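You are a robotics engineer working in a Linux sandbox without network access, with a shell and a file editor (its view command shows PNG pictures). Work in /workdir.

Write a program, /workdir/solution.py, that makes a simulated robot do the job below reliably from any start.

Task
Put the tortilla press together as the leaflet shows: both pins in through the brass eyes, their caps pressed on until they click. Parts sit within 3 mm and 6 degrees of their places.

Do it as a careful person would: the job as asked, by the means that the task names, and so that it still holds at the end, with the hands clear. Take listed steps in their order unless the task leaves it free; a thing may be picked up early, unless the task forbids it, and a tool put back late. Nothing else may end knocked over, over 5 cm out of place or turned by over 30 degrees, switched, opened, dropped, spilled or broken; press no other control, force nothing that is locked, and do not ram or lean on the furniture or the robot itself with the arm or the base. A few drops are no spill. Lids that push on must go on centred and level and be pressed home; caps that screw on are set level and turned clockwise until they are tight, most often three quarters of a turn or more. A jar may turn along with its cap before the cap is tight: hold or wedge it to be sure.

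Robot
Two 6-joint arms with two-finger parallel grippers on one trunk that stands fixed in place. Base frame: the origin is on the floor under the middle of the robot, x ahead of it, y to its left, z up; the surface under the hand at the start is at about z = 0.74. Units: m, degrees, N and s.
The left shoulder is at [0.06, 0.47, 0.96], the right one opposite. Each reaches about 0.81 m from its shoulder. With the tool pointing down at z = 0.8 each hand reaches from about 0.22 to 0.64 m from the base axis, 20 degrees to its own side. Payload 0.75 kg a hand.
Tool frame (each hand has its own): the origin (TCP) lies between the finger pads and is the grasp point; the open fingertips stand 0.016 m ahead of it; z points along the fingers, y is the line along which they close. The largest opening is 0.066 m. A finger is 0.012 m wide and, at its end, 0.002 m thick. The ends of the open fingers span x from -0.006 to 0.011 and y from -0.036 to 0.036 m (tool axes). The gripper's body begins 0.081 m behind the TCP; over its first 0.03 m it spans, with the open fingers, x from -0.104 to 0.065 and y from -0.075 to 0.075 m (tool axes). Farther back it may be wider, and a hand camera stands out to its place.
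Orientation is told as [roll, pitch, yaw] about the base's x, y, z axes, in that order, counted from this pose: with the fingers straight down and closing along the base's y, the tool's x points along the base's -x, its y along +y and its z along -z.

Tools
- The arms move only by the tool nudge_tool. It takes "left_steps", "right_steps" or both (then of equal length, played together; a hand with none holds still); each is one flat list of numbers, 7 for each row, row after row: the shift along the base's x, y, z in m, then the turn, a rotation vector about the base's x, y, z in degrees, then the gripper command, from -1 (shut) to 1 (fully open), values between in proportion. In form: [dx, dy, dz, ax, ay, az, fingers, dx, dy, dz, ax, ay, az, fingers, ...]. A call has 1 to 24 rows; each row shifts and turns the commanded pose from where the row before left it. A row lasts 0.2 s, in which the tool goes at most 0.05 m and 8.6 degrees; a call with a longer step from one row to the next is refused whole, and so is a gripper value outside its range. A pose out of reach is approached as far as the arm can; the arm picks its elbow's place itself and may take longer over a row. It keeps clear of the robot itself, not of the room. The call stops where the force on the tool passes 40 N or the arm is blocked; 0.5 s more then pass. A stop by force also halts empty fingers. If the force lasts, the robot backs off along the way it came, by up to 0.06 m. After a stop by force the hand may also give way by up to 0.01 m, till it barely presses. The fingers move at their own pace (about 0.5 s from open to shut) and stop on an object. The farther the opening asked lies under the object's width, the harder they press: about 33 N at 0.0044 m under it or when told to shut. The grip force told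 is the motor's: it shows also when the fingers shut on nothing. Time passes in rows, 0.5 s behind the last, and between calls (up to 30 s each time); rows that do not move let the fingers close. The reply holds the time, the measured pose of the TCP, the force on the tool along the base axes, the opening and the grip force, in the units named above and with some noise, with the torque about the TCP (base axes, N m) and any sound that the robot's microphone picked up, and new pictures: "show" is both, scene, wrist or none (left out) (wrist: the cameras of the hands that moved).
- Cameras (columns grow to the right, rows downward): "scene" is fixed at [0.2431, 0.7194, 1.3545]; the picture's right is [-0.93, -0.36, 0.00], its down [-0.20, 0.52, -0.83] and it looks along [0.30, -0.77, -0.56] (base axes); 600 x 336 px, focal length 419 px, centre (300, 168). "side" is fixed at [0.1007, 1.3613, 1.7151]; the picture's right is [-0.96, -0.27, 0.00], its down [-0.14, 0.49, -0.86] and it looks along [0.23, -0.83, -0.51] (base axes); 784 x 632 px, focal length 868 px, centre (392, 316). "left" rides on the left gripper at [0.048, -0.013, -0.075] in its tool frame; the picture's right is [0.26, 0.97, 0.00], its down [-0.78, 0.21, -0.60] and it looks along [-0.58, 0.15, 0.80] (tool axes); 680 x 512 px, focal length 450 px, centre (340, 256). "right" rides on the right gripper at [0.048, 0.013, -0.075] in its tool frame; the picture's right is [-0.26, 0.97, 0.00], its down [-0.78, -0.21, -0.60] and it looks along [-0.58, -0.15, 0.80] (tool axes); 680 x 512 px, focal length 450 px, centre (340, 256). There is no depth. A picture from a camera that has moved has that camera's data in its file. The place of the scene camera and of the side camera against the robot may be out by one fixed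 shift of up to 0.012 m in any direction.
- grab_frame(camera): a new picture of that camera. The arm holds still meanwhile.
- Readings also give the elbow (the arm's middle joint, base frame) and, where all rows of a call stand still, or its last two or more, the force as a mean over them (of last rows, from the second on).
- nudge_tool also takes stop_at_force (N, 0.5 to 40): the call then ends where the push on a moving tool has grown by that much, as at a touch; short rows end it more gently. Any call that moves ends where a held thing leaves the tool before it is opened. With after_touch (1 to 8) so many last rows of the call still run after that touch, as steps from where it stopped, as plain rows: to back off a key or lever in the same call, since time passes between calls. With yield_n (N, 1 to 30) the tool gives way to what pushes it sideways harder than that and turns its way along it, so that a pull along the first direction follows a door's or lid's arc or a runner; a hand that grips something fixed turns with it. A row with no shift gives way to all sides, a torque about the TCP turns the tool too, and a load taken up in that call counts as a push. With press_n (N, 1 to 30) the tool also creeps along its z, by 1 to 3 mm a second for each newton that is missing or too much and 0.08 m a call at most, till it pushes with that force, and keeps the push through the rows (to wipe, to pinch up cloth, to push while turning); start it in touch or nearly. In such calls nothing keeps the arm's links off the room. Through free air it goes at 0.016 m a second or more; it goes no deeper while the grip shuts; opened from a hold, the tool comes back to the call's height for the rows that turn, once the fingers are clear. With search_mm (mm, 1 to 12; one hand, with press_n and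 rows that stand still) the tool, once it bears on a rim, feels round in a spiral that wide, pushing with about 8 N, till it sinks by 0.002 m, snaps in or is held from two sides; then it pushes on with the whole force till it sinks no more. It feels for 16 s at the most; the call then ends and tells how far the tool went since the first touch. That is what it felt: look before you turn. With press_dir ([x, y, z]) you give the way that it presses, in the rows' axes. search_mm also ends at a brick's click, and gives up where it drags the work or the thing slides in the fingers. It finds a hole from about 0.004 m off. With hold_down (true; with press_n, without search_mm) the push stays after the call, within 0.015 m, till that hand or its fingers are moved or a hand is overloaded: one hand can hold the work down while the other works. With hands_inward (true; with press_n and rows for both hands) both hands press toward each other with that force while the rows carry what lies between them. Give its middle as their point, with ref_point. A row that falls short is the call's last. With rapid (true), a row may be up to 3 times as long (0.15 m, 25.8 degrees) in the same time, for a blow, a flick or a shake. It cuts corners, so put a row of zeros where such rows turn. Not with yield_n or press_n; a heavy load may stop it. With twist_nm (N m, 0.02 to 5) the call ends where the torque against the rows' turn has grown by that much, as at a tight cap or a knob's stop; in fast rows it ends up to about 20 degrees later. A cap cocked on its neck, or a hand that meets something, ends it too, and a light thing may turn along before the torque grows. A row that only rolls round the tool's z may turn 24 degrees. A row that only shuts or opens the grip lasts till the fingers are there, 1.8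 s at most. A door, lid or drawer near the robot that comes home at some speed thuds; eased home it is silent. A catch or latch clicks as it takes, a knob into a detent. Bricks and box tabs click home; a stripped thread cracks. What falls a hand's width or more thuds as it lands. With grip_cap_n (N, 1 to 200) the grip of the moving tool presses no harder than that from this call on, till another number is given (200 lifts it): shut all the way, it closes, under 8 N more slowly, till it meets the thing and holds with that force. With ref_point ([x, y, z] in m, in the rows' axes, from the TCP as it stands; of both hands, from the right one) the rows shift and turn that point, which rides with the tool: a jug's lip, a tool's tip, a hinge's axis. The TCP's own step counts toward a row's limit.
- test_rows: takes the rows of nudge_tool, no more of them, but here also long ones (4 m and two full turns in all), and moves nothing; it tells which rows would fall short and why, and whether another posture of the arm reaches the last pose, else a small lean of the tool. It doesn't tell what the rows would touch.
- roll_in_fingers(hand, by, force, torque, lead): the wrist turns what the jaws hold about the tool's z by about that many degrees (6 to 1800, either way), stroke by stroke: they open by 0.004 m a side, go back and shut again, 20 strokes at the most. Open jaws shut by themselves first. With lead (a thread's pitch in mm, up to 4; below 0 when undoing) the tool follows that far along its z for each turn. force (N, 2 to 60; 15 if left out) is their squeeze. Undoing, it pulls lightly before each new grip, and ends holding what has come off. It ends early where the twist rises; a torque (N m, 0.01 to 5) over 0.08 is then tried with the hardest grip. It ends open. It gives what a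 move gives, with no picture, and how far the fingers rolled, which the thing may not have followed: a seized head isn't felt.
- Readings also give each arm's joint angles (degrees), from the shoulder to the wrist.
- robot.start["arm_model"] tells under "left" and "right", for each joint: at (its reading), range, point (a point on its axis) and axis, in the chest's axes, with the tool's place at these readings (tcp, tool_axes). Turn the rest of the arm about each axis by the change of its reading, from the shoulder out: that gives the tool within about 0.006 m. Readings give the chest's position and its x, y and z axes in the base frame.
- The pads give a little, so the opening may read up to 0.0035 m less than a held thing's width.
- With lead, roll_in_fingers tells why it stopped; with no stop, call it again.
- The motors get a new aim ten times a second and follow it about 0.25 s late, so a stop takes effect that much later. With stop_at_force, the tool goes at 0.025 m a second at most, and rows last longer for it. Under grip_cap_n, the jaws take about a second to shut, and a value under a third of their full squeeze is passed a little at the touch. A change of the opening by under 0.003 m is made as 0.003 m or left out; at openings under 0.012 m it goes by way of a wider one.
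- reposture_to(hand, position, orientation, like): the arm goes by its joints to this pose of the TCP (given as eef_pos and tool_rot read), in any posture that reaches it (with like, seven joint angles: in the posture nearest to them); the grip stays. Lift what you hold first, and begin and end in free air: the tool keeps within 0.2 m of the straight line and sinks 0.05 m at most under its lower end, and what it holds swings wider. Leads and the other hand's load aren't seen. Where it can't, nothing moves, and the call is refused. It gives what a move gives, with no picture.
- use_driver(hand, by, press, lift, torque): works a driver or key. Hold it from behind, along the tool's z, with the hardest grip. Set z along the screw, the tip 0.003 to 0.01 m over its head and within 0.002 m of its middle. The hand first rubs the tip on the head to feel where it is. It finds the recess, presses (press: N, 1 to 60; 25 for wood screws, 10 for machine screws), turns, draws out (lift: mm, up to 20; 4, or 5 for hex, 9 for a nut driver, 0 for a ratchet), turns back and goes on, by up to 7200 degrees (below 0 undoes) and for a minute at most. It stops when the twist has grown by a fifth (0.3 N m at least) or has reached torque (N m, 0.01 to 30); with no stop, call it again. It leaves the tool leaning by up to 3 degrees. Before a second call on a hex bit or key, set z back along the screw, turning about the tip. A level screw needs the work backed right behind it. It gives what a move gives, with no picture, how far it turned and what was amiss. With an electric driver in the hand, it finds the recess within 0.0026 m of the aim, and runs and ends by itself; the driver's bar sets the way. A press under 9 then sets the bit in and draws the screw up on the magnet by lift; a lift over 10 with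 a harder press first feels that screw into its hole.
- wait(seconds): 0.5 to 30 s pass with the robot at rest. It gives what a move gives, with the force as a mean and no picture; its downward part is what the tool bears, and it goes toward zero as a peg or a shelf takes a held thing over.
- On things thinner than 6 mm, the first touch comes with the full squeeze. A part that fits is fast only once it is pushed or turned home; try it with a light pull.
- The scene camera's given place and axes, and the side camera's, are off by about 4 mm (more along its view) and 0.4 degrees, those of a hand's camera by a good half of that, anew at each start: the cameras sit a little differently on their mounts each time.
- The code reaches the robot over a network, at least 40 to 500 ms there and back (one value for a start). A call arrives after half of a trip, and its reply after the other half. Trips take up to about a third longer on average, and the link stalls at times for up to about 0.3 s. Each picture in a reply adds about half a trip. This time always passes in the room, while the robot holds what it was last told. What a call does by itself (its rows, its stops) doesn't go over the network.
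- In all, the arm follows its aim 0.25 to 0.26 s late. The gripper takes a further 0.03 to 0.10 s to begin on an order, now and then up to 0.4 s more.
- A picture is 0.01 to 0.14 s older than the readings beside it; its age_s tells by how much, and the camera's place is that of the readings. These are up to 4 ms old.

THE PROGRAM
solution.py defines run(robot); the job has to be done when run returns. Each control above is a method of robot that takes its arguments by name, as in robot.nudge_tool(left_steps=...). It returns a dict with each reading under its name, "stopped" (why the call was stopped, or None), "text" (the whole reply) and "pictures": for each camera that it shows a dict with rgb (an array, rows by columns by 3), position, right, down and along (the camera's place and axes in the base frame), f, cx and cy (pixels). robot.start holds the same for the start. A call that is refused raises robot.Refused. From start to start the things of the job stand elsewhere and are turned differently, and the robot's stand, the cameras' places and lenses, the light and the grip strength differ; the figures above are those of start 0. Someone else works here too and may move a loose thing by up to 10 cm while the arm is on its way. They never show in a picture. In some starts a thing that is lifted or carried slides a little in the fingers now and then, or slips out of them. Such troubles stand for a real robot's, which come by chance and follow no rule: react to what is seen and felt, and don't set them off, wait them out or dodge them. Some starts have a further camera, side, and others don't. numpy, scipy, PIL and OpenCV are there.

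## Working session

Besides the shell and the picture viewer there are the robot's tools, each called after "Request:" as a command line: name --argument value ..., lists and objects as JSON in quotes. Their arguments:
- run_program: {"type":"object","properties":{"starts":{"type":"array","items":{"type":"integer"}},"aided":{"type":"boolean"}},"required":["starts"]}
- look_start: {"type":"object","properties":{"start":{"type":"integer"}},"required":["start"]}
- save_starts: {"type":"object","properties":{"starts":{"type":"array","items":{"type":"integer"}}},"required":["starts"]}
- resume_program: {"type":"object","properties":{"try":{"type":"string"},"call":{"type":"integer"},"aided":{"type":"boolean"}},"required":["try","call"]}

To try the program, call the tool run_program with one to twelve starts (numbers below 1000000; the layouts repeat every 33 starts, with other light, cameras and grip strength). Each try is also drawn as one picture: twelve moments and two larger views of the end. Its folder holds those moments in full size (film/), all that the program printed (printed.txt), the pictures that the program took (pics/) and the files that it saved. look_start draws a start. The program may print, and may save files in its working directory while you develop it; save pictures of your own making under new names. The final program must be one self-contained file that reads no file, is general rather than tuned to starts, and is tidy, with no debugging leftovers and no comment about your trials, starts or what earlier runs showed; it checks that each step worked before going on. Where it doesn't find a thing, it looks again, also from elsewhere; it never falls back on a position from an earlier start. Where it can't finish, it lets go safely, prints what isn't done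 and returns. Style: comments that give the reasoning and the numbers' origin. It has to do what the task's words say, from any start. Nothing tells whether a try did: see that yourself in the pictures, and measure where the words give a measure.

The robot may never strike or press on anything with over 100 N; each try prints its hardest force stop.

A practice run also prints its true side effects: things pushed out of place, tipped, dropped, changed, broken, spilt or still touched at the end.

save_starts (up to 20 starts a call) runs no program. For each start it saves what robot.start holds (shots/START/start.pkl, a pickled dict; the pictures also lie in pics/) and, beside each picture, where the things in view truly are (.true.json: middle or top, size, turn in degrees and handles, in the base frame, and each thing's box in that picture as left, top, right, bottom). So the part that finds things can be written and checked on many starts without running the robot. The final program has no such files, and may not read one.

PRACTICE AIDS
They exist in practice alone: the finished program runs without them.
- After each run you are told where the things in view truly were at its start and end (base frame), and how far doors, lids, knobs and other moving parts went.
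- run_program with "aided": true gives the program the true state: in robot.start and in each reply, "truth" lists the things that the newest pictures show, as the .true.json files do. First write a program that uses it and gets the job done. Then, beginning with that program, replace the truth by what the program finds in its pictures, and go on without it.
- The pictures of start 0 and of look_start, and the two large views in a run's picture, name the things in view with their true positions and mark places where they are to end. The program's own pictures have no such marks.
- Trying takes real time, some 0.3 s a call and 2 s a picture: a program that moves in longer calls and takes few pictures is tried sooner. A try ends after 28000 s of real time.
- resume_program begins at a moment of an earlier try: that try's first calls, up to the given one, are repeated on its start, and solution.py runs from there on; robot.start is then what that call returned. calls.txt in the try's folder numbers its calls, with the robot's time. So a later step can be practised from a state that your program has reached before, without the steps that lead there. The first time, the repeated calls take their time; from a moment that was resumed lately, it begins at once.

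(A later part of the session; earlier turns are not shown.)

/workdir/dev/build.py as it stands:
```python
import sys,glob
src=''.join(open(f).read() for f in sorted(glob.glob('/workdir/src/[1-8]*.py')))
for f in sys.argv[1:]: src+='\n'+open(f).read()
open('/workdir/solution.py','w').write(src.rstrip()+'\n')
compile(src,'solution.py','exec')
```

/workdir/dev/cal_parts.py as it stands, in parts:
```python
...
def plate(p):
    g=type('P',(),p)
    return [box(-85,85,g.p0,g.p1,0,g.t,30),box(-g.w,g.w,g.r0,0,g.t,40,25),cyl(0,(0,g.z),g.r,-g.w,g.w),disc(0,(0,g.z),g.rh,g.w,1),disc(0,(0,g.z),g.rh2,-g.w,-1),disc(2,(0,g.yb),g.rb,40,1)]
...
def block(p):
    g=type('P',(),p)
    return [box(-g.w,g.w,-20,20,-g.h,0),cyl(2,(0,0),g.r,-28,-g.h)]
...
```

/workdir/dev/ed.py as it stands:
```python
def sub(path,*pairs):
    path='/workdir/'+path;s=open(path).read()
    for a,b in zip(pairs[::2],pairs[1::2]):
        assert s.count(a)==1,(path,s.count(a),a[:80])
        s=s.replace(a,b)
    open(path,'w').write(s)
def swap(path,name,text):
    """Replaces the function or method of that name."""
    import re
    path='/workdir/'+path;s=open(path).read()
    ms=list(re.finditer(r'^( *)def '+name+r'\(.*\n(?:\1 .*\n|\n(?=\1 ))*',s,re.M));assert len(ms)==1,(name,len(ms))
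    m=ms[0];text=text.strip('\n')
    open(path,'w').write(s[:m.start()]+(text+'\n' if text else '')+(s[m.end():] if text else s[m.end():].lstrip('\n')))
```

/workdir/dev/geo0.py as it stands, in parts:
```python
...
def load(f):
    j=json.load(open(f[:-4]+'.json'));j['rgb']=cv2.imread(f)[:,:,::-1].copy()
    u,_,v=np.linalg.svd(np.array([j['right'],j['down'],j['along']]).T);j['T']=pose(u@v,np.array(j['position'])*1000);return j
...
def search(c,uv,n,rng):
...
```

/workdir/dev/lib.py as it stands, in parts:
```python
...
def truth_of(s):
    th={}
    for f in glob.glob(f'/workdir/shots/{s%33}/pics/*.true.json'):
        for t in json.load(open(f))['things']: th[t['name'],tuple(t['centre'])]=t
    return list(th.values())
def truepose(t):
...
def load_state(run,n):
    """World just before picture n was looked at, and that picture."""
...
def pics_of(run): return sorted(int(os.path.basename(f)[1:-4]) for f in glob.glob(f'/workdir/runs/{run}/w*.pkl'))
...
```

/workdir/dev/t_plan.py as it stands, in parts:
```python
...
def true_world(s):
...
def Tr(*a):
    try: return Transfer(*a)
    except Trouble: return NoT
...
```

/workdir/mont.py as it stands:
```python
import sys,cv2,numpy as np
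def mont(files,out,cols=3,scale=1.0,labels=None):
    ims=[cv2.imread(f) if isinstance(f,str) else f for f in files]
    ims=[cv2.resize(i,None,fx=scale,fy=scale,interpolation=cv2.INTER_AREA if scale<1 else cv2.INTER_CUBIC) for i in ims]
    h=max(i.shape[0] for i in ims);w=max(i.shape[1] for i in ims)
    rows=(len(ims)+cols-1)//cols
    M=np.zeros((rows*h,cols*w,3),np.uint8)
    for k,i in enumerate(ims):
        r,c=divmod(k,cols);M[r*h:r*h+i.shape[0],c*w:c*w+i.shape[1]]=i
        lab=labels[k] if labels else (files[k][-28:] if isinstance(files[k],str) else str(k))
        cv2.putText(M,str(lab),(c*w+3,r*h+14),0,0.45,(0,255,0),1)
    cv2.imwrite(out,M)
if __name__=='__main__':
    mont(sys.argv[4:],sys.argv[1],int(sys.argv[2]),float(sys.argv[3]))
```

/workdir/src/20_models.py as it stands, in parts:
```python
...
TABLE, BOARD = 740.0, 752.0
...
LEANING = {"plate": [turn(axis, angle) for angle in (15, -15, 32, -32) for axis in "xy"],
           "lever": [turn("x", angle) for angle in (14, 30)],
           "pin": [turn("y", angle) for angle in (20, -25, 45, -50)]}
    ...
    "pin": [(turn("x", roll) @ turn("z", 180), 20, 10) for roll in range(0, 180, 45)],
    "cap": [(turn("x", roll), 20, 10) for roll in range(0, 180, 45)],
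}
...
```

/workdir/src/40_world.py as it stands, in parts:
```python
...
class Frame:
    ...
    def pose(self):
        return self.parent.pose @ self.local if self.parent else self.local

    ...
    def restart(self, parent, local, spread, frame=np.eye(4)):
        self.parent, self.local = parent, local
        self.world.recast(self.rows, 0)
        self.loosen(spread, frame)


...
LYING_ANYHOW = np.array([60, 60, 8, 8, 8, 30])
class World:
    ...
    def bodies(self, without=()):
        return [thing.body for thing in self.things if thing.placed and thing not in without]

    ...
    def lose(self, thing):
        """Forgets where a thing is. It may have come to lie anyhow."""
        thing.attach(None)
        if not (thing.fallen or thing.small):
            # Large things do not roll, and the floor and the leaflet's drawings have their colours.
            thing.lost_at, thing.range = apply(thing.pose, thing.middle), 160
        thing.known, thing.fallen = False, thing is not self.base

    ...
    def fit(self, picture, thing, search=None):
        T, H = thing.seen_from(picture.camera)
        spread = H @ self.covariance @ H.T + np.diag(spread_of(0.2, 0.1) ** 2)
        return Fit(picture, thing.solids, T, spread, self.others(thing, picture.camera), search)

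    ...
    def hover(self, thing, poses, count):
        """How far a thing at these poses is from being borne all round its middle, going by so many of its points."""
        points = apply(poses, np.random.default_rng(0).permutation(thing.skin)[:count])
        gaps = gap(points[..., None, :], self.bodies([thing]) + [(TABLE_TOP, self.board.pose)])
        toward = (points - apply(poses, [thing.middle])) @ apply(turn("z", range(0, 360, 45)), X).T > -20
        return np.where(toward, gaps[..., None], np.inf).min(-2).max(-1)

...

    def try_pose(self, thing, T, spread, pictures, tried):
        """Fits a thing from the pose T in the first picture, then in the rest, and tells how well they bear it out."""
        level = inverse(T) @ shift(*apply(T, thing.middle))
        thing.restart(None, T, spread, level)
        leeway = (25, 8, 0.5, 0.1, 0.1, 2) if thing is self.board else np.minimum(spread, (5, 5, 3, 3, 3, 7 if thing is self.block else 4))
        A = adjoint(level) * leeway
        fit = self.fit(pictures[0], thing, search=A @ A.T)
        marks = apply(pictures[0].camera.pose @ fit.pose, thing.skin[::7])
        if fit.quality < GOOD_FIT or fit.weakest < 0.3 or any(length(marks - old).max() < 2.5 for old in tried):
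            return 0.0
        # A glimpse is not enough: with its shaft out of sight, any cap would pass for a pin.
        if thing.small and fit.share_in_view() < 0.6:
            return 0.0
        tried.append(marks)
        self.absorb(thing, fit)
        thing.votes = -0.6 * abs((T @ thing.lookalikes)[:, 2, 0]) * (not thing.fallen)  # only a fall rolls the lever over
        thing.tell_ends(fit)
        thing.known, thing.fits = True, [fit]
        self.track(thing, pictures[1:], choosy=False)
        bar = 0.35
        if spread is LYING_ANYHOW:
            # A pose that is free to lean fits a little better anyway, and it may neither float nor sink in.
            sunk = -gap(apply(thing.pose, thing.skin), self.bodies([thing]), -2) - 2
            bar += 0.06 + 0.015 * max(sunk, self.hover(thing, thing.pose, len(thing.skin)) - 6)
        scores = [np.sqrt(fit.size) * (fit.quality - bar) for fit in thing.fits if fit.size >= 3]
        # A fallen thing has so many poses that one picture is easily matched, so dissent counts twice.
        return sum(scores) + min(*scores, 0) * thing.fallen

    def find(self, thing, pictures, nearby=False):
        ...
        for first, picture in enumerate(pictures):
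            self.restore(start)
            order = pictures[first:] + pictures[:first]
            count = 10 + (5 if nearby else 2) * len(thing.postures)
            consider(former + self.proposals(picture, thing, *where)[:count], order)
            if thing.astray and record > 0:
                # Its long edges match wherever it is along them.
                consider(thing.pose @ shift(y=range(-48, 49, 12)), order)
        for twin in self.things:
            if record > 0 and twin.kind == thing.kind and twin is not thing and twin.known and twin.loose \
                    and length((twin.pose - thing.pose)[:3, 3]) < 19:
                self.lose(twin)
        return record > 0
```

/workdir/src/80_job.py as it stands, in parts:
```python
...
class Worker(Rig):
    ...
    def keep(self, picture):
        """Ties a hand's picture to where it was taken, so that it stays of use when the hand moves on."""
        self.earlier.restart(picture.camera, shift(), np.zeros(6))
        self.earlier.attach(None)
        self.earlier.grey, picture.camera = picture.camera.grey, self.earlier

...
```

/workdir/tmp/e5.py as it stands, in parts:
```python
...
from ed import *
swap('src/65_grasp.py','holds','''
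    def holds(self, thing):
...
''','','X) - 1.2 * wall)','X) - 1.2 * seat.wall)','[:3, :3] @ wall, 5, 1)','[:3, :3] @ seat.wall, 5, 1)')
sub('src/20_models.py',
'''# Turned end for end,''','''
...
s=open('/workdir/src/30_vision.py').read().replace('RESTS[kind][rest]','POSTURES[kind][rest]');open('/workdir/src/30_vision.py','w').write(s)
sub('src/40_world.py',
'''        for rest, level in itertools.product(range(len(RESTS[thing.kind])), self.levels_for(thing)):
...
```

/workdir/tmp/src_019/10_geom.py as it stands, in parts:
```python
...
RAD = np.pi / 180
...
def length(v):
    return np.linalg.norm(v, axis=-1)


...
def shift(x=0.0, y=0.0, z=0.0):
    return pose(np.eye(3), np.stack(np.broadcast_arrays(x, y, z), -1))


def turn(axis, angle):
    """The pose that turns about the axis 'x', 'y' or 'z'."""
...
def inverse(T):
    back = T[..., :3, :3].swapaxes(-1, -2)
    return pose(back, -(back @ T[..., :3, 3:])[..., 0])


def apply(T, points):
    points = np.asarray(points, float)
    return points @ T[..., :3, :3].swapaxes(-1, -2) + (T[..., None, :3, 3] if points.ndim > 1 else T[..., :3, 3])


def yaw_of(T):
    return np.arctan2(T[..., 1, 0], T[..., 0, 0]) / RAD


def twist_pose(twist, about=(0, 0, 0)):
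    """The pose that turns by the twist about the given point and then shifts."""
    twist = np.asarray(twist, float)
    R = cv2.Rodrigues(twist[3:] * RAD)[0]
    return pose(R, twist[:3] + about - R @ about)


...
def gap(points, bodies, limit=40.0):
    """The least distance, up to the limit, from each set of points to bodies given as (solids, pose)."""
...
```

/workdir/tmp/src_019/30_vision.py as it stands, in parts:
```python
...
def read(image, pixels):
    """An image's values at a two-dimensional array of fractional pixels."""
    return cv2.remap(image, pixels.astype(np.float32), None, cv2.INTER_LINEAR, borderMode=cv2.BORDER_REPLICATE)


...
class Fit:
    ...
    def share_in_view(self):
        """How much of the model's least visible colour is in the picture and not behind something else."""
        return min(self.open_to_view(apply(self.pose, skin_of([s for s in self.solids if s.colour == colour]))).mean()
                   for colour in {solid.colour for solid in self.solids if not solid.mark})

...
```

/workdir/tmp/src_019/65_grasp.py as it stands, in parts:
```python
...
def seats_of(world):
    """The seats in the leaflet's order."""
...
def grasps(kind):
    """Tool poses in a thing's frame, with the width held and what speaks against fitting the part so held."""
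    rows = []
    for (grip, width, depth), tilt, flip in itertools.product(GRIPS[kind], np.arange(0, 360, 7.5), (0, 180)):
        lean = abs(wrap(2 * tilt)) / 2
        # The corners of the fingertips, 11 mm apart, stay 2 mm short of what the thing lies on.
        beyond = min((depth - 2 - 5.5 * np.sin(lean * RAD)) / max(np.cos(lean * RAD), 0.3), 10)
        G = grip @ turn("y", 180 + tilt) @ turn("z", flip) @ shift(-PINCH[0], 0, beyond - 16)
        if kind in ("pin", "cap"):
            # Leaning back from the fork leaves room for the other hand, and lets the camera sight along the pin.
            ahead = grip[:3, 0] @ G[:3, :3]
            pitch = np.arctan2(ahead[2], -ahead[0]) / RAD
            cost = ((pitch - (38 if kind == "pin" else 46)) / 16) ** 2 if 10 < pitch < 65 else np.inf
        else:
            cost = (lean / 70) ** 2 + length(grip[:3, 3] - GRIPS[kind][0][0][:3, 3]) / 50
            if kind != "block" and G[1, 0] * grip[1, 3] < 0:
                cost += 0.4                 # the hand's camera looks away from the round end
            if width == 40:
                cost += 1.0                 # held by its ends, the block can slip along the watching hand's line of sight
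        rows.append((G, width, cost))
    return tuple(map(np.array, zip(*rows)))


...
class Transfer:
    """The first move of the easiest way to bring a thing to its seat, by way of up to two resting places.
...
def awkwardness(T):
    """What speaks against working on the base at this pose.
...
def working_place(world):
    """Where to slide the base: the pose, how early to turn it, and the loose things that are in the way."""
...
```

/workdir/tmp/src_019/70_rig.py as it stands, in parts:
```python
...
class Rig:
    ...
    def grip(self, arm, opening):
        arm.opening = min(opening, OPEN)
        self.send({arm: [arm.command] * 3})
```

```bash
cd /workdir && python3 - <<'E'
import pickle,glob,numpy as np
seen=None
for f in sorted(glob.glob('runs/020_start72/t*.pkl'),key=lambda f:int(f.split('/t')[-1][:-4])):
    for t in pickle.load(open(f,'rb')):
        if 'cap' in t['name']:
            c=np.array(t['centre'])*1e3
            seen=seen or []
            if not any(np.linalg.norm(c-s)<15 for s in seen): seen.append(c);print(f[-8:-4],c,end='; ')
            if c[1]>300: last=f
print(last)
E
dev/f 020_72 560 770 | grep -E "find cap|FORCED|plan|TEXT|TRUE lever" | grep -v False | head -30
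```

```text
t004 [323. 331. 762.]; t004 [326. 241. 762.]; t271 [326. 242. 813.]; t274 [387. -28. 839.]; t285 [390. -31. 803.]; t301 [392. -29. 855.]; t317 [ -41. -396.   10.]; t355 [323. 332. 810.]; t358 [424. -27. 837.]; t369 [427. -29. 803.]; t391 [325. -45. 809.]; t396 [323. -29. 804.]; t783 [325. -24. 836.]; t801 [494. -58. 805.]; t838 [344. -34. 805.]; runs/020_start72/t355.pkl
 596 plan 0.1 right z [-0.2 0.3 -0.9] x [0.5 -0.8 -0.4] place None
 608 TEXT nudge_tool ['heard: thud']
 609 FORCED DROP lever 0.68 [395.4 -50.9 962.5] w 0.0
 614 TRUE lever [379 -118 764.] yaw 151.0 tilt 90
 628 plan 1.3 right z [0 -0 -1.] x [-1 -0.1 -0 ] place None
 640 TRUE lever [378 -118 811.] yaw 85.0 tilt 90
 644 TRUE lever [408 26 886.] yaw -86.0 tilt 178
 653 TRUE lever [405 30 875.] yaw -86.0 tilt 180
 667 TRUE lever [405 30 865.] yaw -86.0 tilt 180
 679 TRUE lever [405 30 852.] yaw -86.0 tilt 180
 686 TRUE lever [404 23 846.] yaw -82.0 tilt 180
 689 plan 2.2 right z [-0 0.6 -0.8] x [0 -0.8 -0.6] place (array([397 , 73.6, 800.7]), -176)
 712 plan 0.0 left z [0.5 0 -0.8] x [-0.8 -0.1 -0.6] place None
```

View /workdir/tmp/m1.png

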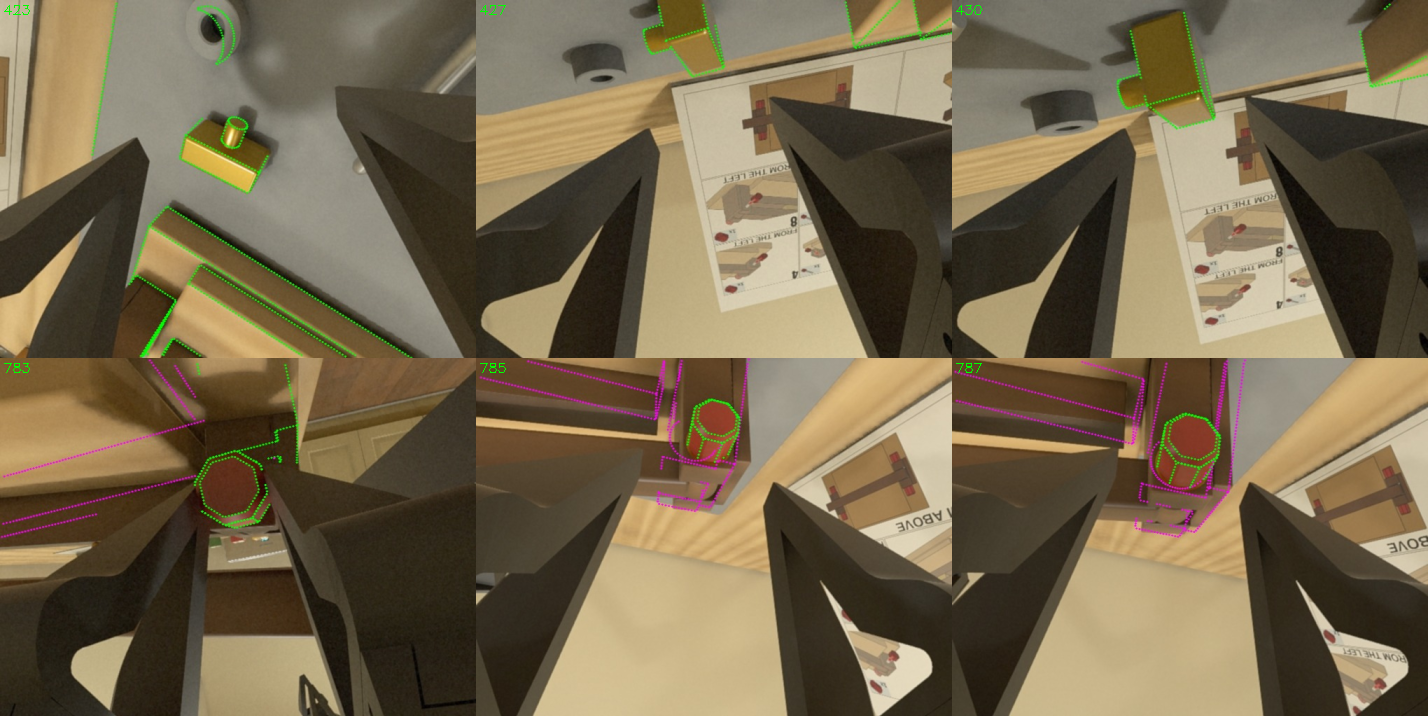

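```bash
cd /workdir && cat > tmp/e.py <<'E'
exec(open('/workdir/dev/ed.py').read())
sub('src/20_models.py',
'''           "lever": [turn("x", angle) for angle in (14, 30)],''','''           "lever": [turn("x", angle) @ turn("y", roll) for angle in (14, 30) for roll in (0, 45)],''',
'''    "cap": [(turn("x", roll), 20, 10) for roll in range(0, 180, 45)],''','''    "cap": [*((turn("x", roll), 20, 10) for roll in range(0, 180, 45)), (turn("z", 90), 20, 10)],''')
sub('src/65_grasp.py',
'''        if kind in ("pin", "cap"):
''','''        if width == 16 and G[1, 2] * grip[1, 3] > 0.1:
            continue                        # a finger would shut on the block's peg
        if kind == "cap" and abs(G[0, 1]) > 0.5:
            cost = np.inf                   # a finger covers its hole
        elif kind in ("pin", "cap"):
''')
sub('src/40_world.py',
'''        level = inverse(T) @ shift(*apply(T, thing.middle))
        thing.restart(None, T, spread, level)
''','''        level, rolled = inverse(T) @ shift(*apply(T, thing.middle)), abs(thing.pose[2, 0])
        thing.restart(None, T, spread, level)
''',
'''        if thing.small and fit.share_in_view() < 0.6:
            return 0.0
''','''        if fit.share_in_view() < (0.6 if thing.small else 0.3 * thing.fallen):
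            return 0.0
''',
'''        thing.votes = -0.6 * abs((T @ thing.lookalikes)[:, 2, 0]) * (not thing.fallen)  # only a fall rolls the lever over
''','''        if any(twin.parent for twin in self.doubles(thing)):
            return 0.0
        # Only a fall rolls the lever over.
        thing.votes = -0.6 * abs(abs((T @ thing.lookalikes)[:, 2, 0]) - rolled) * (not thing.fallen)
''',
'''    def try_pose(''','''    def doubles(self, thing):
        """Other things of its kind that are thought to be in the same place."""
        return [twin for twin in self.things if twin.kind == thing.kind and twin is not thing and twin.placed
                and length((twin.pose - thing.pose)[:3, 3]) < 19]

    def try_pose(''',
'''        for twin in self.things:
            if record > 0 and twin.kind == thing.kind and twin is not thing and twin.known and twin.loose \\
                    and length((twin.pose - thing.pose)[:3, 3]) < 19:
                self.lose(twin)
''','''        for twin in self.doubles(thing):
            if record > 0 and twin.loose:
                self.lose(twin)
''',
'''        bar = 0.35
        if spread is LYING_ANYHOW:
            # A pose that is free to lean fits a little better anyway, and it may neither float nor sink in.
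''','''        bar = 0.35 + 0.06 * (spread is LYING_ANYHOW)        # a pose that is free to lean fits a little better anyway
        if thing.astray or spread is LYING_ANYHOW:
''',
'''            bar += 0.06 + 0.015 * max(sunk, self.hover(thing, thing.pose, len(thing.skin)) - 6)
''','''            bar += 0.015 * max(sunk, self.hover(thing, thing.pose, len(thing.skin)) - 6)
''')
E
python3 tmp/e.py; cat dev/t_plan.py
```

```text
exec(open('/workdir/dev/lib.py').read())
def true_world(s):
    st=pickle.load(open(f'/workdir/shots/{s%33}/start.pkl','rb'));w=World();A=[Arm(w,h,st) for h in('left','right')]
    for a in A: a.linkage.set(PARKED)
    for t in truth_of(s):
        k,T=truepose(t)
        if k:
            if k=='block' and t['tilt']>20: T=shift(*T[:2,3],t['foot_top_z'][0]*1e3)@turn('z',t['yaw'])@RESTS[k][2 if s%33==13 else 1]
            th=[x for x in w.things if x.kind==k and not x.known][0];th.restart(None,T,np.zeros(6));th.known=True
    w.leaflet.restart(None,shift(330,0,0)@shift(*w.board.pose[:3,3])@turn('z',-90),np.zeros(6));w.leaflet.known=True
    return w
class NoT: cost=np.inf
def Tr(*a):
    try: return Transfer(*a)
    except Trouble: return NoT
def plan_all(w):
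    o=[];seats=seats_of(w)
    goal,early,inway=working_place(w);o.append('a%.1f>%.1f %s %.0f e%d'%(awkwardness(w.base.pose),awkwardness(goal),goal[:2,3].round(),yaw_of(goal),early))
    if awkwardness(w.base.pose)>awkwardness(goal)+1:
        w.reserved=[(w.base.solids[:1],T) for T in slid(w.base.pose,goal,np.linspace(0,1,7),early)]
        for th in inway[::-1]:
            tr=Tr(w,th,[s for s in seats if th in s.things][0],goal);o.append('mv '+th.kind[:3]+' %.1f'%tr.cost)
            if np.isfinite(tr.cost): th.local=tr.place
        d=''
        while length(difference(w.base.pose,goal))>1 and len(d)<20:
            try: a,G,wd,ps=drag_grip(w,goal,early)
            except Trouble: d+='XXXX';w.base.local=goal;break
            d+='%s%s%d'%(a.name[0],'T' if wd==35 else 'L',len(ps)-1);w.base.local=ps[-1]
        o.append(d);w.reserved=[]
    for seat in seats:
        arms=w.arms;th=[t for t in seat.things if t.parent is None][0]
        tr=Tr(w,th,seat);i=0
        if np.isfinite(tr.cost):
            _,i,c=tr.steps[1];h,g=divmod(c,len(tr.tools));T=tr.poses[1][i]@tr.tools[g]
            o.append('%s %.1f%s'%(th.kind[:3],tr.cost,''.join(arms[c//len(tr.tools)].name[0] for c in [x[2] for x in tr.steps[2::2]]+[c])))
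        else: o.append(th.kind[:3]+' XXXX')
        th.restart(seat.host,seat.poses[i],np.zeros(6))
    return o
if __name__=='__main__':
  for s in map(int,sys.argv[1:]):
    w=true_world(s);t0=time.time();o=plan_all(w)
    print(s,w.base.pose[:2,3],'%.0f %.0fs'%(yaw_of(w.base.pose),time.time()-t0),'|'.join(o),flush=True)
```

```bash
cd /workdir && cat > tmp/e.py <<'E'
exec(open('/workdir/dev/ed.py').read())
swap('src/40_world.py','doubles','''
    def doubles(self, thing):
        """The other pins and caps whose red heads are thought to be where this one's is."""
        reds = self.pins + self.caps
        return [twin for twin in reds
                if thing in reds and twin is not thing and twin.placed and length((twin.pose - thing.pose)[:3, 3]) < 17]
''')
sub('src/40_world.py','if any(twin.parent for twin in','if any(twin.parent or twin.kind != thing.kind for twin in')
E
python3 tmp/e.py; (OMP_NUM_THREADS=1 timeout 570 python3 dev/t_plan.py $(seq 0 2 32) > tmp/o1.txt 2>&1 & OMP_NUM_THREADS=1 timeout 570 python3 dev/t_plan.py $(seq 1 2 32) > tmp/o2.txt 2>&1; wait); cat tmp/o1.txt tmp/o2.txt | sort -n | sed 's/\[[^]]*\]//g; s/  */ /g' | cut -c1-170
```

```text
0 -90 5s a7.0>0.3 -90 e0|rL12|pla 0.3l|pin 0.0r|cap 0.1l|blo 0.1r|lev 0.1r|pin 0.0r|cap 0.0l
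1 -90 6s a9.4>0.0 -90 e0|mv lev 2.2|lT12|pla 1.2l|pin 0.0r|cap 0.0l|blo 0.3r|lev 0.1r|pin 0.0r|cap 0.0l
2 -90 5s a67.5>0.0 -90 e0|mv pla 2.8|rT12|pla 0.2l|pin 0.0r|cap 0.2l|blo 0.3r|lev 0.1r|pin 0.0r|cap 0.0l
3 -90 5s a34.8>0.3 -90 e0|mv lev 3.1|rT12|pla 0.4l|pin 0.0r|cap 0.1l|blo 0.1r|lev 0.0r|pin 0.0r|cap 0.0l
4 -90 5s a60.5>0.5 -90 e-1|mv lev 3.1|rT12|pla 0.5l|pin 0.1r|cap 0.4l|blo 0.5r|lev 0.2r|pin 0.0r|cap 0.2l
5 -90 5s a14.1>0.3 -90 e0|mv lev 3.5|lT12|pla 0.1l|pin 0.1r|cap 0.3l|blo 0.8r|lev 0.2r|pin 0.0r|cap 0.2l
6 90 9s a2.3>0.3 90 e0|mv lev 3.1|lL12|pla 0.0l|pin 2.0rl|cap 2.0lr|blo 3.0rr|lev 0.1r|pin 2.0rl|cap 2.1lr
7 -90 4s a3.7>0.0 -90 e0|lT12|pla 0.5l|pin 0.0r|cap 0.6l|blo 0.7r|lev 0.2r|pin 0.0r|cap 0.4l
8 -90 6s a4.5>0.0 -90 e0|rT12|pla 1.4l|pin 0.0r|cap 0.0l|blo 1.3r|lev 0.1r|pin 0.0r|cap 0.0l
9 -90 6s a24.8>1.2 -90 e0|mv lev 3.2|lT12|pla 2.5ll|pin 0.2r|cap 0.1l|blo 2.1r|lev 0.2r|pin 0.0r|cap 0.0l
10 -90 5s a9.2>0.0 -90 e0|mv cap 2.0|mv pla 3.0|rT12|pla 0.1l|pin 0.0r|cap 0.0l|blo 0.2r|lev 0.6r|pin 0.0r|cap 0.0l
11 90 8s a30.0>1.1 90 e0|mv cap 2.2|mv pla 7.6|rL12|pla 0.7l|pin 2.6rl|cap 2.1lr|blo 0.1r|lev 2.2rr|pin 3.1rl|cap 0.1r
12 -90 6s a17.7>0.1 -90 e0|mv lev 3.0|lT12|pla 0.1l|pin 0.0r|cap 0.0l|blo 0.5r|lev 0.1l|pin 0.0r|cap 0.0l
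13 -90 7s a9.0>0.0 -90 e0|mv cap 2.0|mv pla 3.0|rT12|pla 0.1l|pin 0.0r|cap 0.0l|blo 2.8rr|lev 0.2r|pin 0.0r|cap 0.0l
14 90 9s a6.0>0.0 90 e0|mv lev 3.3|lL12|pla 0.1l|pin 2.1rl|cap 2.0lr|blo 0.7r|lev 0.0r|pin 2.1rl|cap 2.1lr
15 -90 6s a37.1>0.0 -90 e0|mv lev 3.1|rT12|pla 0.1l|pin 0.0r|cap 0.3l|blo 0.3r|lev 0.1r|pin 0.0r|cap 0.1l
16 -90 5s a7.2>0.0 -90 e0|mv lev 3.8|lT12|pla 0.1l|pin 0.0r|cap 0.2l|blo 0.3r|lev 0.1l|pin 0.0r|cap 0.1l
17 -90 6s a10.8>0.0 -90 e0|lT12|pla 0.7l|pin 0.0r|cap 0.0l|blo 0.3r|lev 0.1r|pin 0.0r|cap 0.0l
18 -90 5s a1.7>0.3 -90 e0|lT12|pla 0.1l|pin 0.1r|cap 1.3l|blo 0.6r|lev 0.2r|pin 0.0r|cap 0.7l
19 -90 5s a0.3>0.0 -90 e0|pla 0.2l|pin 0.1r|cap 0.8l|blo 0.6r|lev 0.2r|pin 0.0r|cap 0.4l
20 -90 7s a11.7>0.0 -90 e0|mv lev 2.8|lT12|pla 0.2l|pin 0.0r|cap 0.1l|blo 0.2r|lev 0.3l|pin 0.0r|cap 0.0l
21 -90 7s a12.2>0.0 -90 e0|mv cap 2.0|mv pla 3.1|rT12|pla 0.2l|pin 0.0r|cap 0.3l|blo 2.5rr|lev 0.1r|pin 0.0r|cap 0.0l
22 -90 5s a68.8>1.1 -90 e-1|mv lev 3.2|rT12|pla 0.7l|pin 0.2r|cap 0.1l|blo 1.6r|lev 0.2r|pin 0.0r|cap 0.0l
23 90 8s a6.7>0.0 90 e0|mv lev 3.3|lL12|pla 0.3l|pin 2.2rl|cap 2.0lr|blo 2.6r|lev 0.0r|pin 2.4rl|cap 2.1lr
24 -90 4s a4.1>0.0 -90 e0|lT12|pla 0.1l|pin 0.0r|cap 0.1l|blo 1.2r|lev 0.1r|pin 0.0r|cap 0.0l
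25 -90 6s a9.4>0.0 -90 e0|mv cap 2.0|mv lev 2.2|mv pla 3.0|rT12|pla 0.1l|pin 0.0r|cap 0.1l|blo 0.5r|lev 0.1r|pin 0.0r|cap 0.0l
26 -90 4s a3.6>0.3 -90 e0|rT12|pla 1.3l|pin 0.0r|cap 0.2l|blo 0.2r|lev 0.2r|pin 0.0r|cap 0.0l
27 -90 5s a6.5>0.0 -90 e0|mv lev 2.6|rT12|pla 0.1l|pin 0.0r|cap 0.3l|blo 0.4r|lev 0.3l|pin 0.0r|cap 0.1l
28 -90 4s a0.2>0.0 -90 e0|pla 0.1l|pin 0.1r|cap 0.8l|blo 0.8r|lev 0.2r|pin 0.0r|cap 0.4l
29 -90 5s a5.1>0.0 -90 e0|rT12|pla 1.6l|pin 0.0r|cap 0.2l|blo 0.2r|lev 0.2r|pin 0.0r|cap 0.0l
30 -90 5s a2.2>0.0 -90 e0|mv pla 2.5|lT12|pla 0.2l|pin 0.0r|cap 0.4l|blo 0.7r|lev 0.1r|pin 0.0r|cap 0.1l
31 -90 6s a12.0>0.0 -90 e0|mv lev 2.2|rT12|pla 0.1l|pin 0.0r|cap 0.0l|blo 1.6r|lev 0.1r|pin 0.0r|cap 0.0l
32 -90 6s a11.4>0.0 -90 e0|mv pla 2.5|lT12|pla 0.1l|pin 0.0r|cap 0.0l|blo 0.4r|lev 0.1r|pin 0.0r|cap 0.0l
```

```bash
cd /workdir && ls -d runs/*_start23 runs/*_start56; for r in $(ls -d runs/*_start23 runs/*_start56); do echo $r; cat $r/printed.txt | tail -7; grep -a "find block True" $r/trace.txt | sed 's/  */ /g' | cut -c1-90 | sed -n '1p;$p'; done; grep -a -h "find block True" runs/01[4-9]*/trace.txt runs/020*/trace.txt | sed 's/\[ */[/' | awk '{gsub(/\[/,"",$5); if ($5>660) print int($5/10)*10, int($6/10)*10}' | sort | uniq -c | tr '\n' ';'
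```

```text
runs/009_start56
runs/015_start23
runs/009_start56
chest axes: [[1.0, 0.0, 0.0], [0.0, 1.0, 0.0], [0.0, 0.0, 1.0]] [-0.36  1.32  0.15  0.23  0.14 -0.28]
[-0.13  0.02  0.26 -0.4  -0.11 -0.08]
[ 0.25  1.39  1.01 -0.18  0.04  0.43]
[ 0.23  1.22  1.14 -0.64  0.18  0.44]
[-0.18  0.3   0.05 -0.25 -0.08  0.  ]
[[-0.59  0.12 -0.59  0.83  2.28 -0.06]
 [ 0.16  0.55  0.61  0.58  0.52 -0.05]]
runs/015_start23
Trouble: the block has moved.
Trouble: no hand can bring the block to its place.
Trouble: no hand can bring the block to its place.
Trouble: no hand can bring the block to its place.
Trouble: no hand can bring the block to its place.
Not done: wear block, lever, lever pin, lever cap.
 10 find block True [ 709.3 -143.8 752. ] 10 [-1. 0. -0.] [(59, 34)]
 392 find block True [708.5 -83.9 750.2] 1 [-1. -0. 0.] [(66, 67), (64, 77)]
      1 660 -320;      1 670 -180;      1 670 -220;      1 670 -330;      1 680 -190;      1 680 -230;      2 680 -270;      1 690 -140;      2 690 -270;      2 690 -280;      1 700 -140;      1 700 -160;      5 700 -170;      1 700 -60;      4 700 -80;      3 710 -170;      1 710 -440;      1 710 -80;      1 720 -440;grep: runs/009_start56/trace.txt: No such file or directory
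```

```bash
cd /workdir && cat > tmp/e.py <<'E'
exec(open('/workdir/dev/lib.py').read())
run='015_start23';n=[int(l.split()[0]) for l in open(f'runs/{run}/trace.txt') if 'no hand' in l][0]
n=[m for m in pics_of(run) if m>n][0];w,p=load_state(run,n);s=seats_of(w)[3];print(w.block.pose,w.leaflet.pose[:3,3],yaw_of(w.leaflet.pose))
try:
    t=Transfer(w,w.block,s);print(t.cost,t.width,(w.block.pose@t.grasp@t.skew),t.steps)
except Trouble as e: print(e)
E
OMP_NUM_THREADS=1 python3 tmp/e.py; grep -a -c "has moved\|not where" runs/01[4-9]*/printed.txt runs/020*/printed.txt | grep -v ":0" | wc -l;  grep -a -h "has moved\|not where" runs/01[4-8]*/printed.txt | sort | uniq -c
```

```text
[[  0.02  -0.24   0.97 707.04]
 [  0.02   0.97   0.24 -81.15]
 [ -1.     0.01   0.03 748.18]
 [  0.     0.     0.     1.  ]] [847.97  80.63 740.54] -94.41192803643939
no hand can bring the block to its place
20
     10 Trouble: the block has moved.
      4 Trouble: the block is not where it was.
      1 Trouble: the cap has moved.
      1 Trouble: the cap is not where it was.
      1 Trouble: the pin is not where it was.
      3 Trouble: the plate has moved.
      5 Trouble: the press has moved.
```

```bash
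cd /workdir && cat > tmp/e.py <<'E'
exec(open('/workdir/dev/lib.py').read())
import re
for r in sorted(glob.glob('runs/01[2-9]*')+glob.glob('runs/02*')):
    if not os.path.exists(r+'/trace.txt'): continue
    s=int(r.split('start')[1]);t=[t for t in truth_of(s) if 'block' in t['name']][0];c=np.array(t['centre'])*1e3;last=None
    for l in open(r+'/trace.txt',errors='ignore'):
        if 'find block True' in l: last=np.array(re.findall(r'\[(.*?)\]',l)[0].split(),float),l.split(']')[1].split()[0]
        if re.search(r'blo:.*slip',l) and last and 'seize' in prev and 'block' in prev: break
        if 'seize' in l: prev=l
    if last and length((last[0]-c)[:2])>15: print(r[5:],c,t['yaw'],t['tilt'],'->',last[0].round(),last[1],'d=%.0f'%length((last[0]-c)[:2]))
print([(s,*(np.array([t for t in truth_of(s) if 'block' in t['name']][0]['centre'][:2])*1e3).astype(int).tolist(),[t for t in truth_of(s) if 'block' in t['name']][0]['tilt']) for s in range(33)])
E
OMP_NUM_THREADS=1 python3 tmp/e.py
```

```text
013_start19 [ 578. -168.  754.] 90.0 0 -> [ 562. -174.  781.] 93 d=17
014_start25 [ 637. -387.  754.] -153.0 0 -> [ 720. -441.  752.] 26 d=99
015_start23 [ 699. -141.  752.] -174.0 90 -> [708. -84. 750.] 1 d=58
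015_start6 [ 536. -124.  764.] 122.0 90 -> [ 458. -131.  764.] -54 d=78
016_start1 [ 614. -315.  766.] 175.0 0 -> [ 629. -335.  754.] 176 d=25
018_start17 [ 604. -337.  754.] -41.0 0 -> [ 550. -374.  754.] -60 d=65
018_start18 [ 493. -224.  766.] 86.0 0 -> [ 442. -163.  764.] 125 d=79
018_start31 [ 675. -190.  766.] 55.0 0 -> [ 622. -249.  765.] -43 d=79
020_start70 [ 570. -274.  766.] -103.0 0 -> [ 536. -179.  763.] 55 d=101
[(0, 597, -262, 0), (1, 614, -315, 0), (2, 598, -269, 0), (3, 542, -213, 0), (4, 570, -274, 0), (5, 619, -177, 0), (6, 536, -124, 90), (7, 529, -241, 0), (8, 684, -271, 0), (9, 629, -279, 0), (10, 582, -418, 0), (11, 621, -346, 0), (12, 671, -228, 0), (13, 700, -179, 90), (14, 611, -275, 0), (15, 529, -241, 0), (16, 604, -156, 0), (17, 604, -337, 0), (18, 493, -224, 0), (19, 578, -168, 0), (20, 568, -242, 0), (21, 638, -385, 90), (22, 692, -271, 0), (23, 699, -141, 90), (24, 613, -275, 0), (25, 637, -387, 0), (26, 569, -342, 0), (27, 620, -185, 0), (28, 484, -288, 0), (29, 547, -241, 0), (30, 523, -369, 0), (31, 675, -190, 0), (32, 666, -322, 0)]
```

```bash
cd /workdir && cat > dev/t_moved.py <<'E'
import sys;args=sys.argv[1:];__name__='x'
exec(open('/workdir/dev/t_plan.py').read())
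# plans for a thing that someone has moved: t_moved.py seed count [thing index] [least x]
rng=np.random.default_rng(int(args[0]));N=bad=tested=0;idx=int(args[2]) if args[2:] else 5;xmin=float(args[3]) if args[3:] else 0;t0=time.time();keep=[]
def setup(s,T):
    w=true_world(s);seats=seats_of(w);th=w.things[idx];goal,_,inway=working_place(w)
    for t in truth_of(s):
        if 'leaflet' in t['name']: w.leaflet.local=truepose(t)[1]
    if awkwardness(w.base.pose)>awkwardness(goal)+1.5:
        w.base.local=goal
        for t in inway: t.known=t is th
    for seat in seats:
        if th in seat.things: break
        [t for t in seat.things if not t.parent][0].restart(seat.host,seat.poses[0],np.zeros(6))
        w.plate.known=True
    if T is not None: th.local=T
    return w,th,seat
while N<int(args[1]) and time.time()-t0<520:
    s=rng.integers(33);w,th,seat=setup(s,None);c=apply(th.pose,th.middle);a=rng.uniform(0,360)*RAD;d=rng.uniform(40,100)
    T=shift(d*np.cos(a),d*np.sin(a))@twist_pose([0,0,0,0,0,rng.uniform(-30,30)],c)@th.pose;l=apply(inverse(w.board.pose)@T,th.middle)
    if l[1]<-150: continue
    T=shift(z=(BOARD if abs(l[0])<340 and l[1]<165 else TABLE)-apply(T,th.skin)[:,2].min())@T
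    if gap(apply(T,th.skin),w.bodies([th,w.board])+[(w.board.solids[1:],w.board.pose)])<12 or gap(apply(T,th.skin),[w.board.body])<-1: continue
    if apply(inverse(w.leaflet.pose)@T,th.middle)[1]>-100 and abs(apply(inverse(w.leaflet.pose)@T,th.middle)[0])<211: continue
    th.local=T;N+=1
    if T[0,3]<xmin: continue
    tr=Tr(w,th,seat);tested+=1
    if not np.isfinite(tr.cost): bad+=1;keep.append((s,T));print(s,apply(T,th.middle).round(),'y-axis %.0f'%(yaw_of(T@turn('z',90))),'up',T[2,:3].round(),'r=%.0f'%min(length(apply(T,th.middle)-(60,k*470,960)) for k in(1,-1)),'near %.0f'%gap(apply(T,th.skin),w.bodies([th,w.board])),flush=True)
print(N,tested,bad);pickle.dump(keep,open(f'tmp/bad{args[0]}.pkl','wb'))
E
(OMP_NUM_THREADS=1 timeout 570 python3 dev/t_moved.py 1 400 > tmp/o1.txt 2>&1 & OMP_NUM_THREADS=1 timeout 570 python3 dev/t_moved.py 2 400 > tmp/o2.txt 2>&1; wait); cat tmp/o1.txt tmp/o2.txt | sort -n
```

```text
23 [705. -77. 752.] y-axis -97 up [-1.  0.  0.] r=784 near 31
209 209 0
213 213 1
```

```bash
cd /workdir && (for i in 1 8 ; do OMP_NUM_THREADS=1 timeout 280 python3 dev/t_moved.py 3 90 $i; done > tmp/o1.txt 2>&1 & for i in 3 6; do OMP_NUM_THREADS=1 timeout 280 python3 dev/t_moved.py 4 90 $i; done > tmp/o2.txt 2>&1; wait); cat tmp/o1.txt; echo; cat tmp/o2.txt; python3 dev/build.py; awk 'length>120 {print FILENAME": "FNR": "length}' src/*.py | wc -l;  awk 'length>120 {print FILENAME":"FNR":"$0}' src/*.py
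```

```text
90 90 0
90 90 0

90 90 0
90 90 0
22
src/30_vision.py:225:        self.weakest = (np.bincount(outline.own, support)[shares > self.size / 5] / shares[shares > self.size / 5]).min()
src/30_vision.py:248:        return (cast(self.others, unit(points))[0] > length(points) - 6) & self.picture.holds(self.picture.project(points))
src/30_vision.py:264:                inside, around = (read(self.picture.logs, self.picture.project(spots + k * spokes))[..., 0] for k in (0.35, 1.4))
src/30_vision.py:305:    groups = {c: np.random.default_rng(0).permutation(points)[:160 if c == GREY else 40] for c, points in groups.items()}
src/40_world.py:182:                self.world.recast(self.rows, adjoint(inverse(turns[best])) @ np.eye(len(self.world.covariance))[self.rows])
src/40_world.py:188:            self.loosen(share * (spread_of(3, 4) if self.small else np.array([2, 2, 1, 1, 0.5, 1.5])), shift(*self.middle))
src/40_world.py:305:        """Tracks a thing where it is expected or, if all the pictures together like that much better, a little way off."""
src/40_world.py:379:            return (shift(*spots.T)[:, None] @ turn("z", np.arange(turns) * 360 / turns) @ shift(*-anchor)).reshape(-1, 4, 4)
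src/40_world.py:416:        leeway = (25, 8, 0.5, 0.1, 0.1, 2) if thing is self.board else np.minimum(spread, (5, 5, 3, 3, 3, 7 if thing is self.block else 4))
src/60_plan.py:38:    return gap(np.concatenate([apply(tool @ arm.tool.local, points), apply(fore, FOREARM[1].skin[::3])], -2), bodies, limit)
src/60_plan.py:90:    cost = np.where(askew < 1, 2 * askew ** 2 + strain(q) + travel(arm.joints, q) / 2000 + distance / distances[1], np.inf)
src/65_grasp.py:97:                cost += 1.0                 # held by its ends, the block can slip along the watching hand's line of sight
src/65_grasp.py:137:    return next((w for w in (width + 24, width + 15, width + 8) if clearance(arm, q, bodies, w, False, 4).min() > 0.3), None)
src/65_grasp.py:154:    costs = travel(arm.joints, arm.joints_for(tools)) / 500 + 4 * tools[:, 2, 1] ** 2 + exposure(arm.world, thing, places)
src/65_grasp.py:184:        self.tables = [np.hstack([self.costs(arm, poses, stage) for arm in arms]) for stage, poses in enumerate(self.poses)]
src/65_grasp.py:217:        table[usable] = strain(arm.joints_for(np.array([tools, before])), 5 if stage else 1).sum(0) + tools[:, 2, 1] ** 2
src/65_grasp.py:226:            return cost, [(0, starts[:, first].argmin(), first), (1, seats[:, last].argmin(), last), *((2, *stop) for stop in stops)]
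src/65_grasp.py:268:    return shift(x, y, start[2, 3]) @ turn("z", (shares + bow) * wrap(yaw_of(goal) - yaw_of(start))) @ pose(start[:3, :3])
src/65_grasp.py:298:        cost = awkwardness(goal) + 0.6 * len(in_way) + (wrap(yaw - yaw_of(start)) / 75) ** 2 + 3 * (yaw > 0) + 0.1 * abs(early)
src/70_rig.py:124:                self.follow({arm: [arm.joints], brace: [brace.joints]}, 2, {arm: force * direction, brace: -force * direction})
src/80_job.py:71:            self.watch([arm], apply(middle @ shift(x, y), grid(*np.outer(half, np.linspace(-1, 1, 5)), [20])), distances)
src/85_job.py:138:            self.creep(arm, seat.tool_pose(thing, seat.nearest(thing.pose), left), -seat.outward, min(left + 1, 24), 2.4, 4)
```

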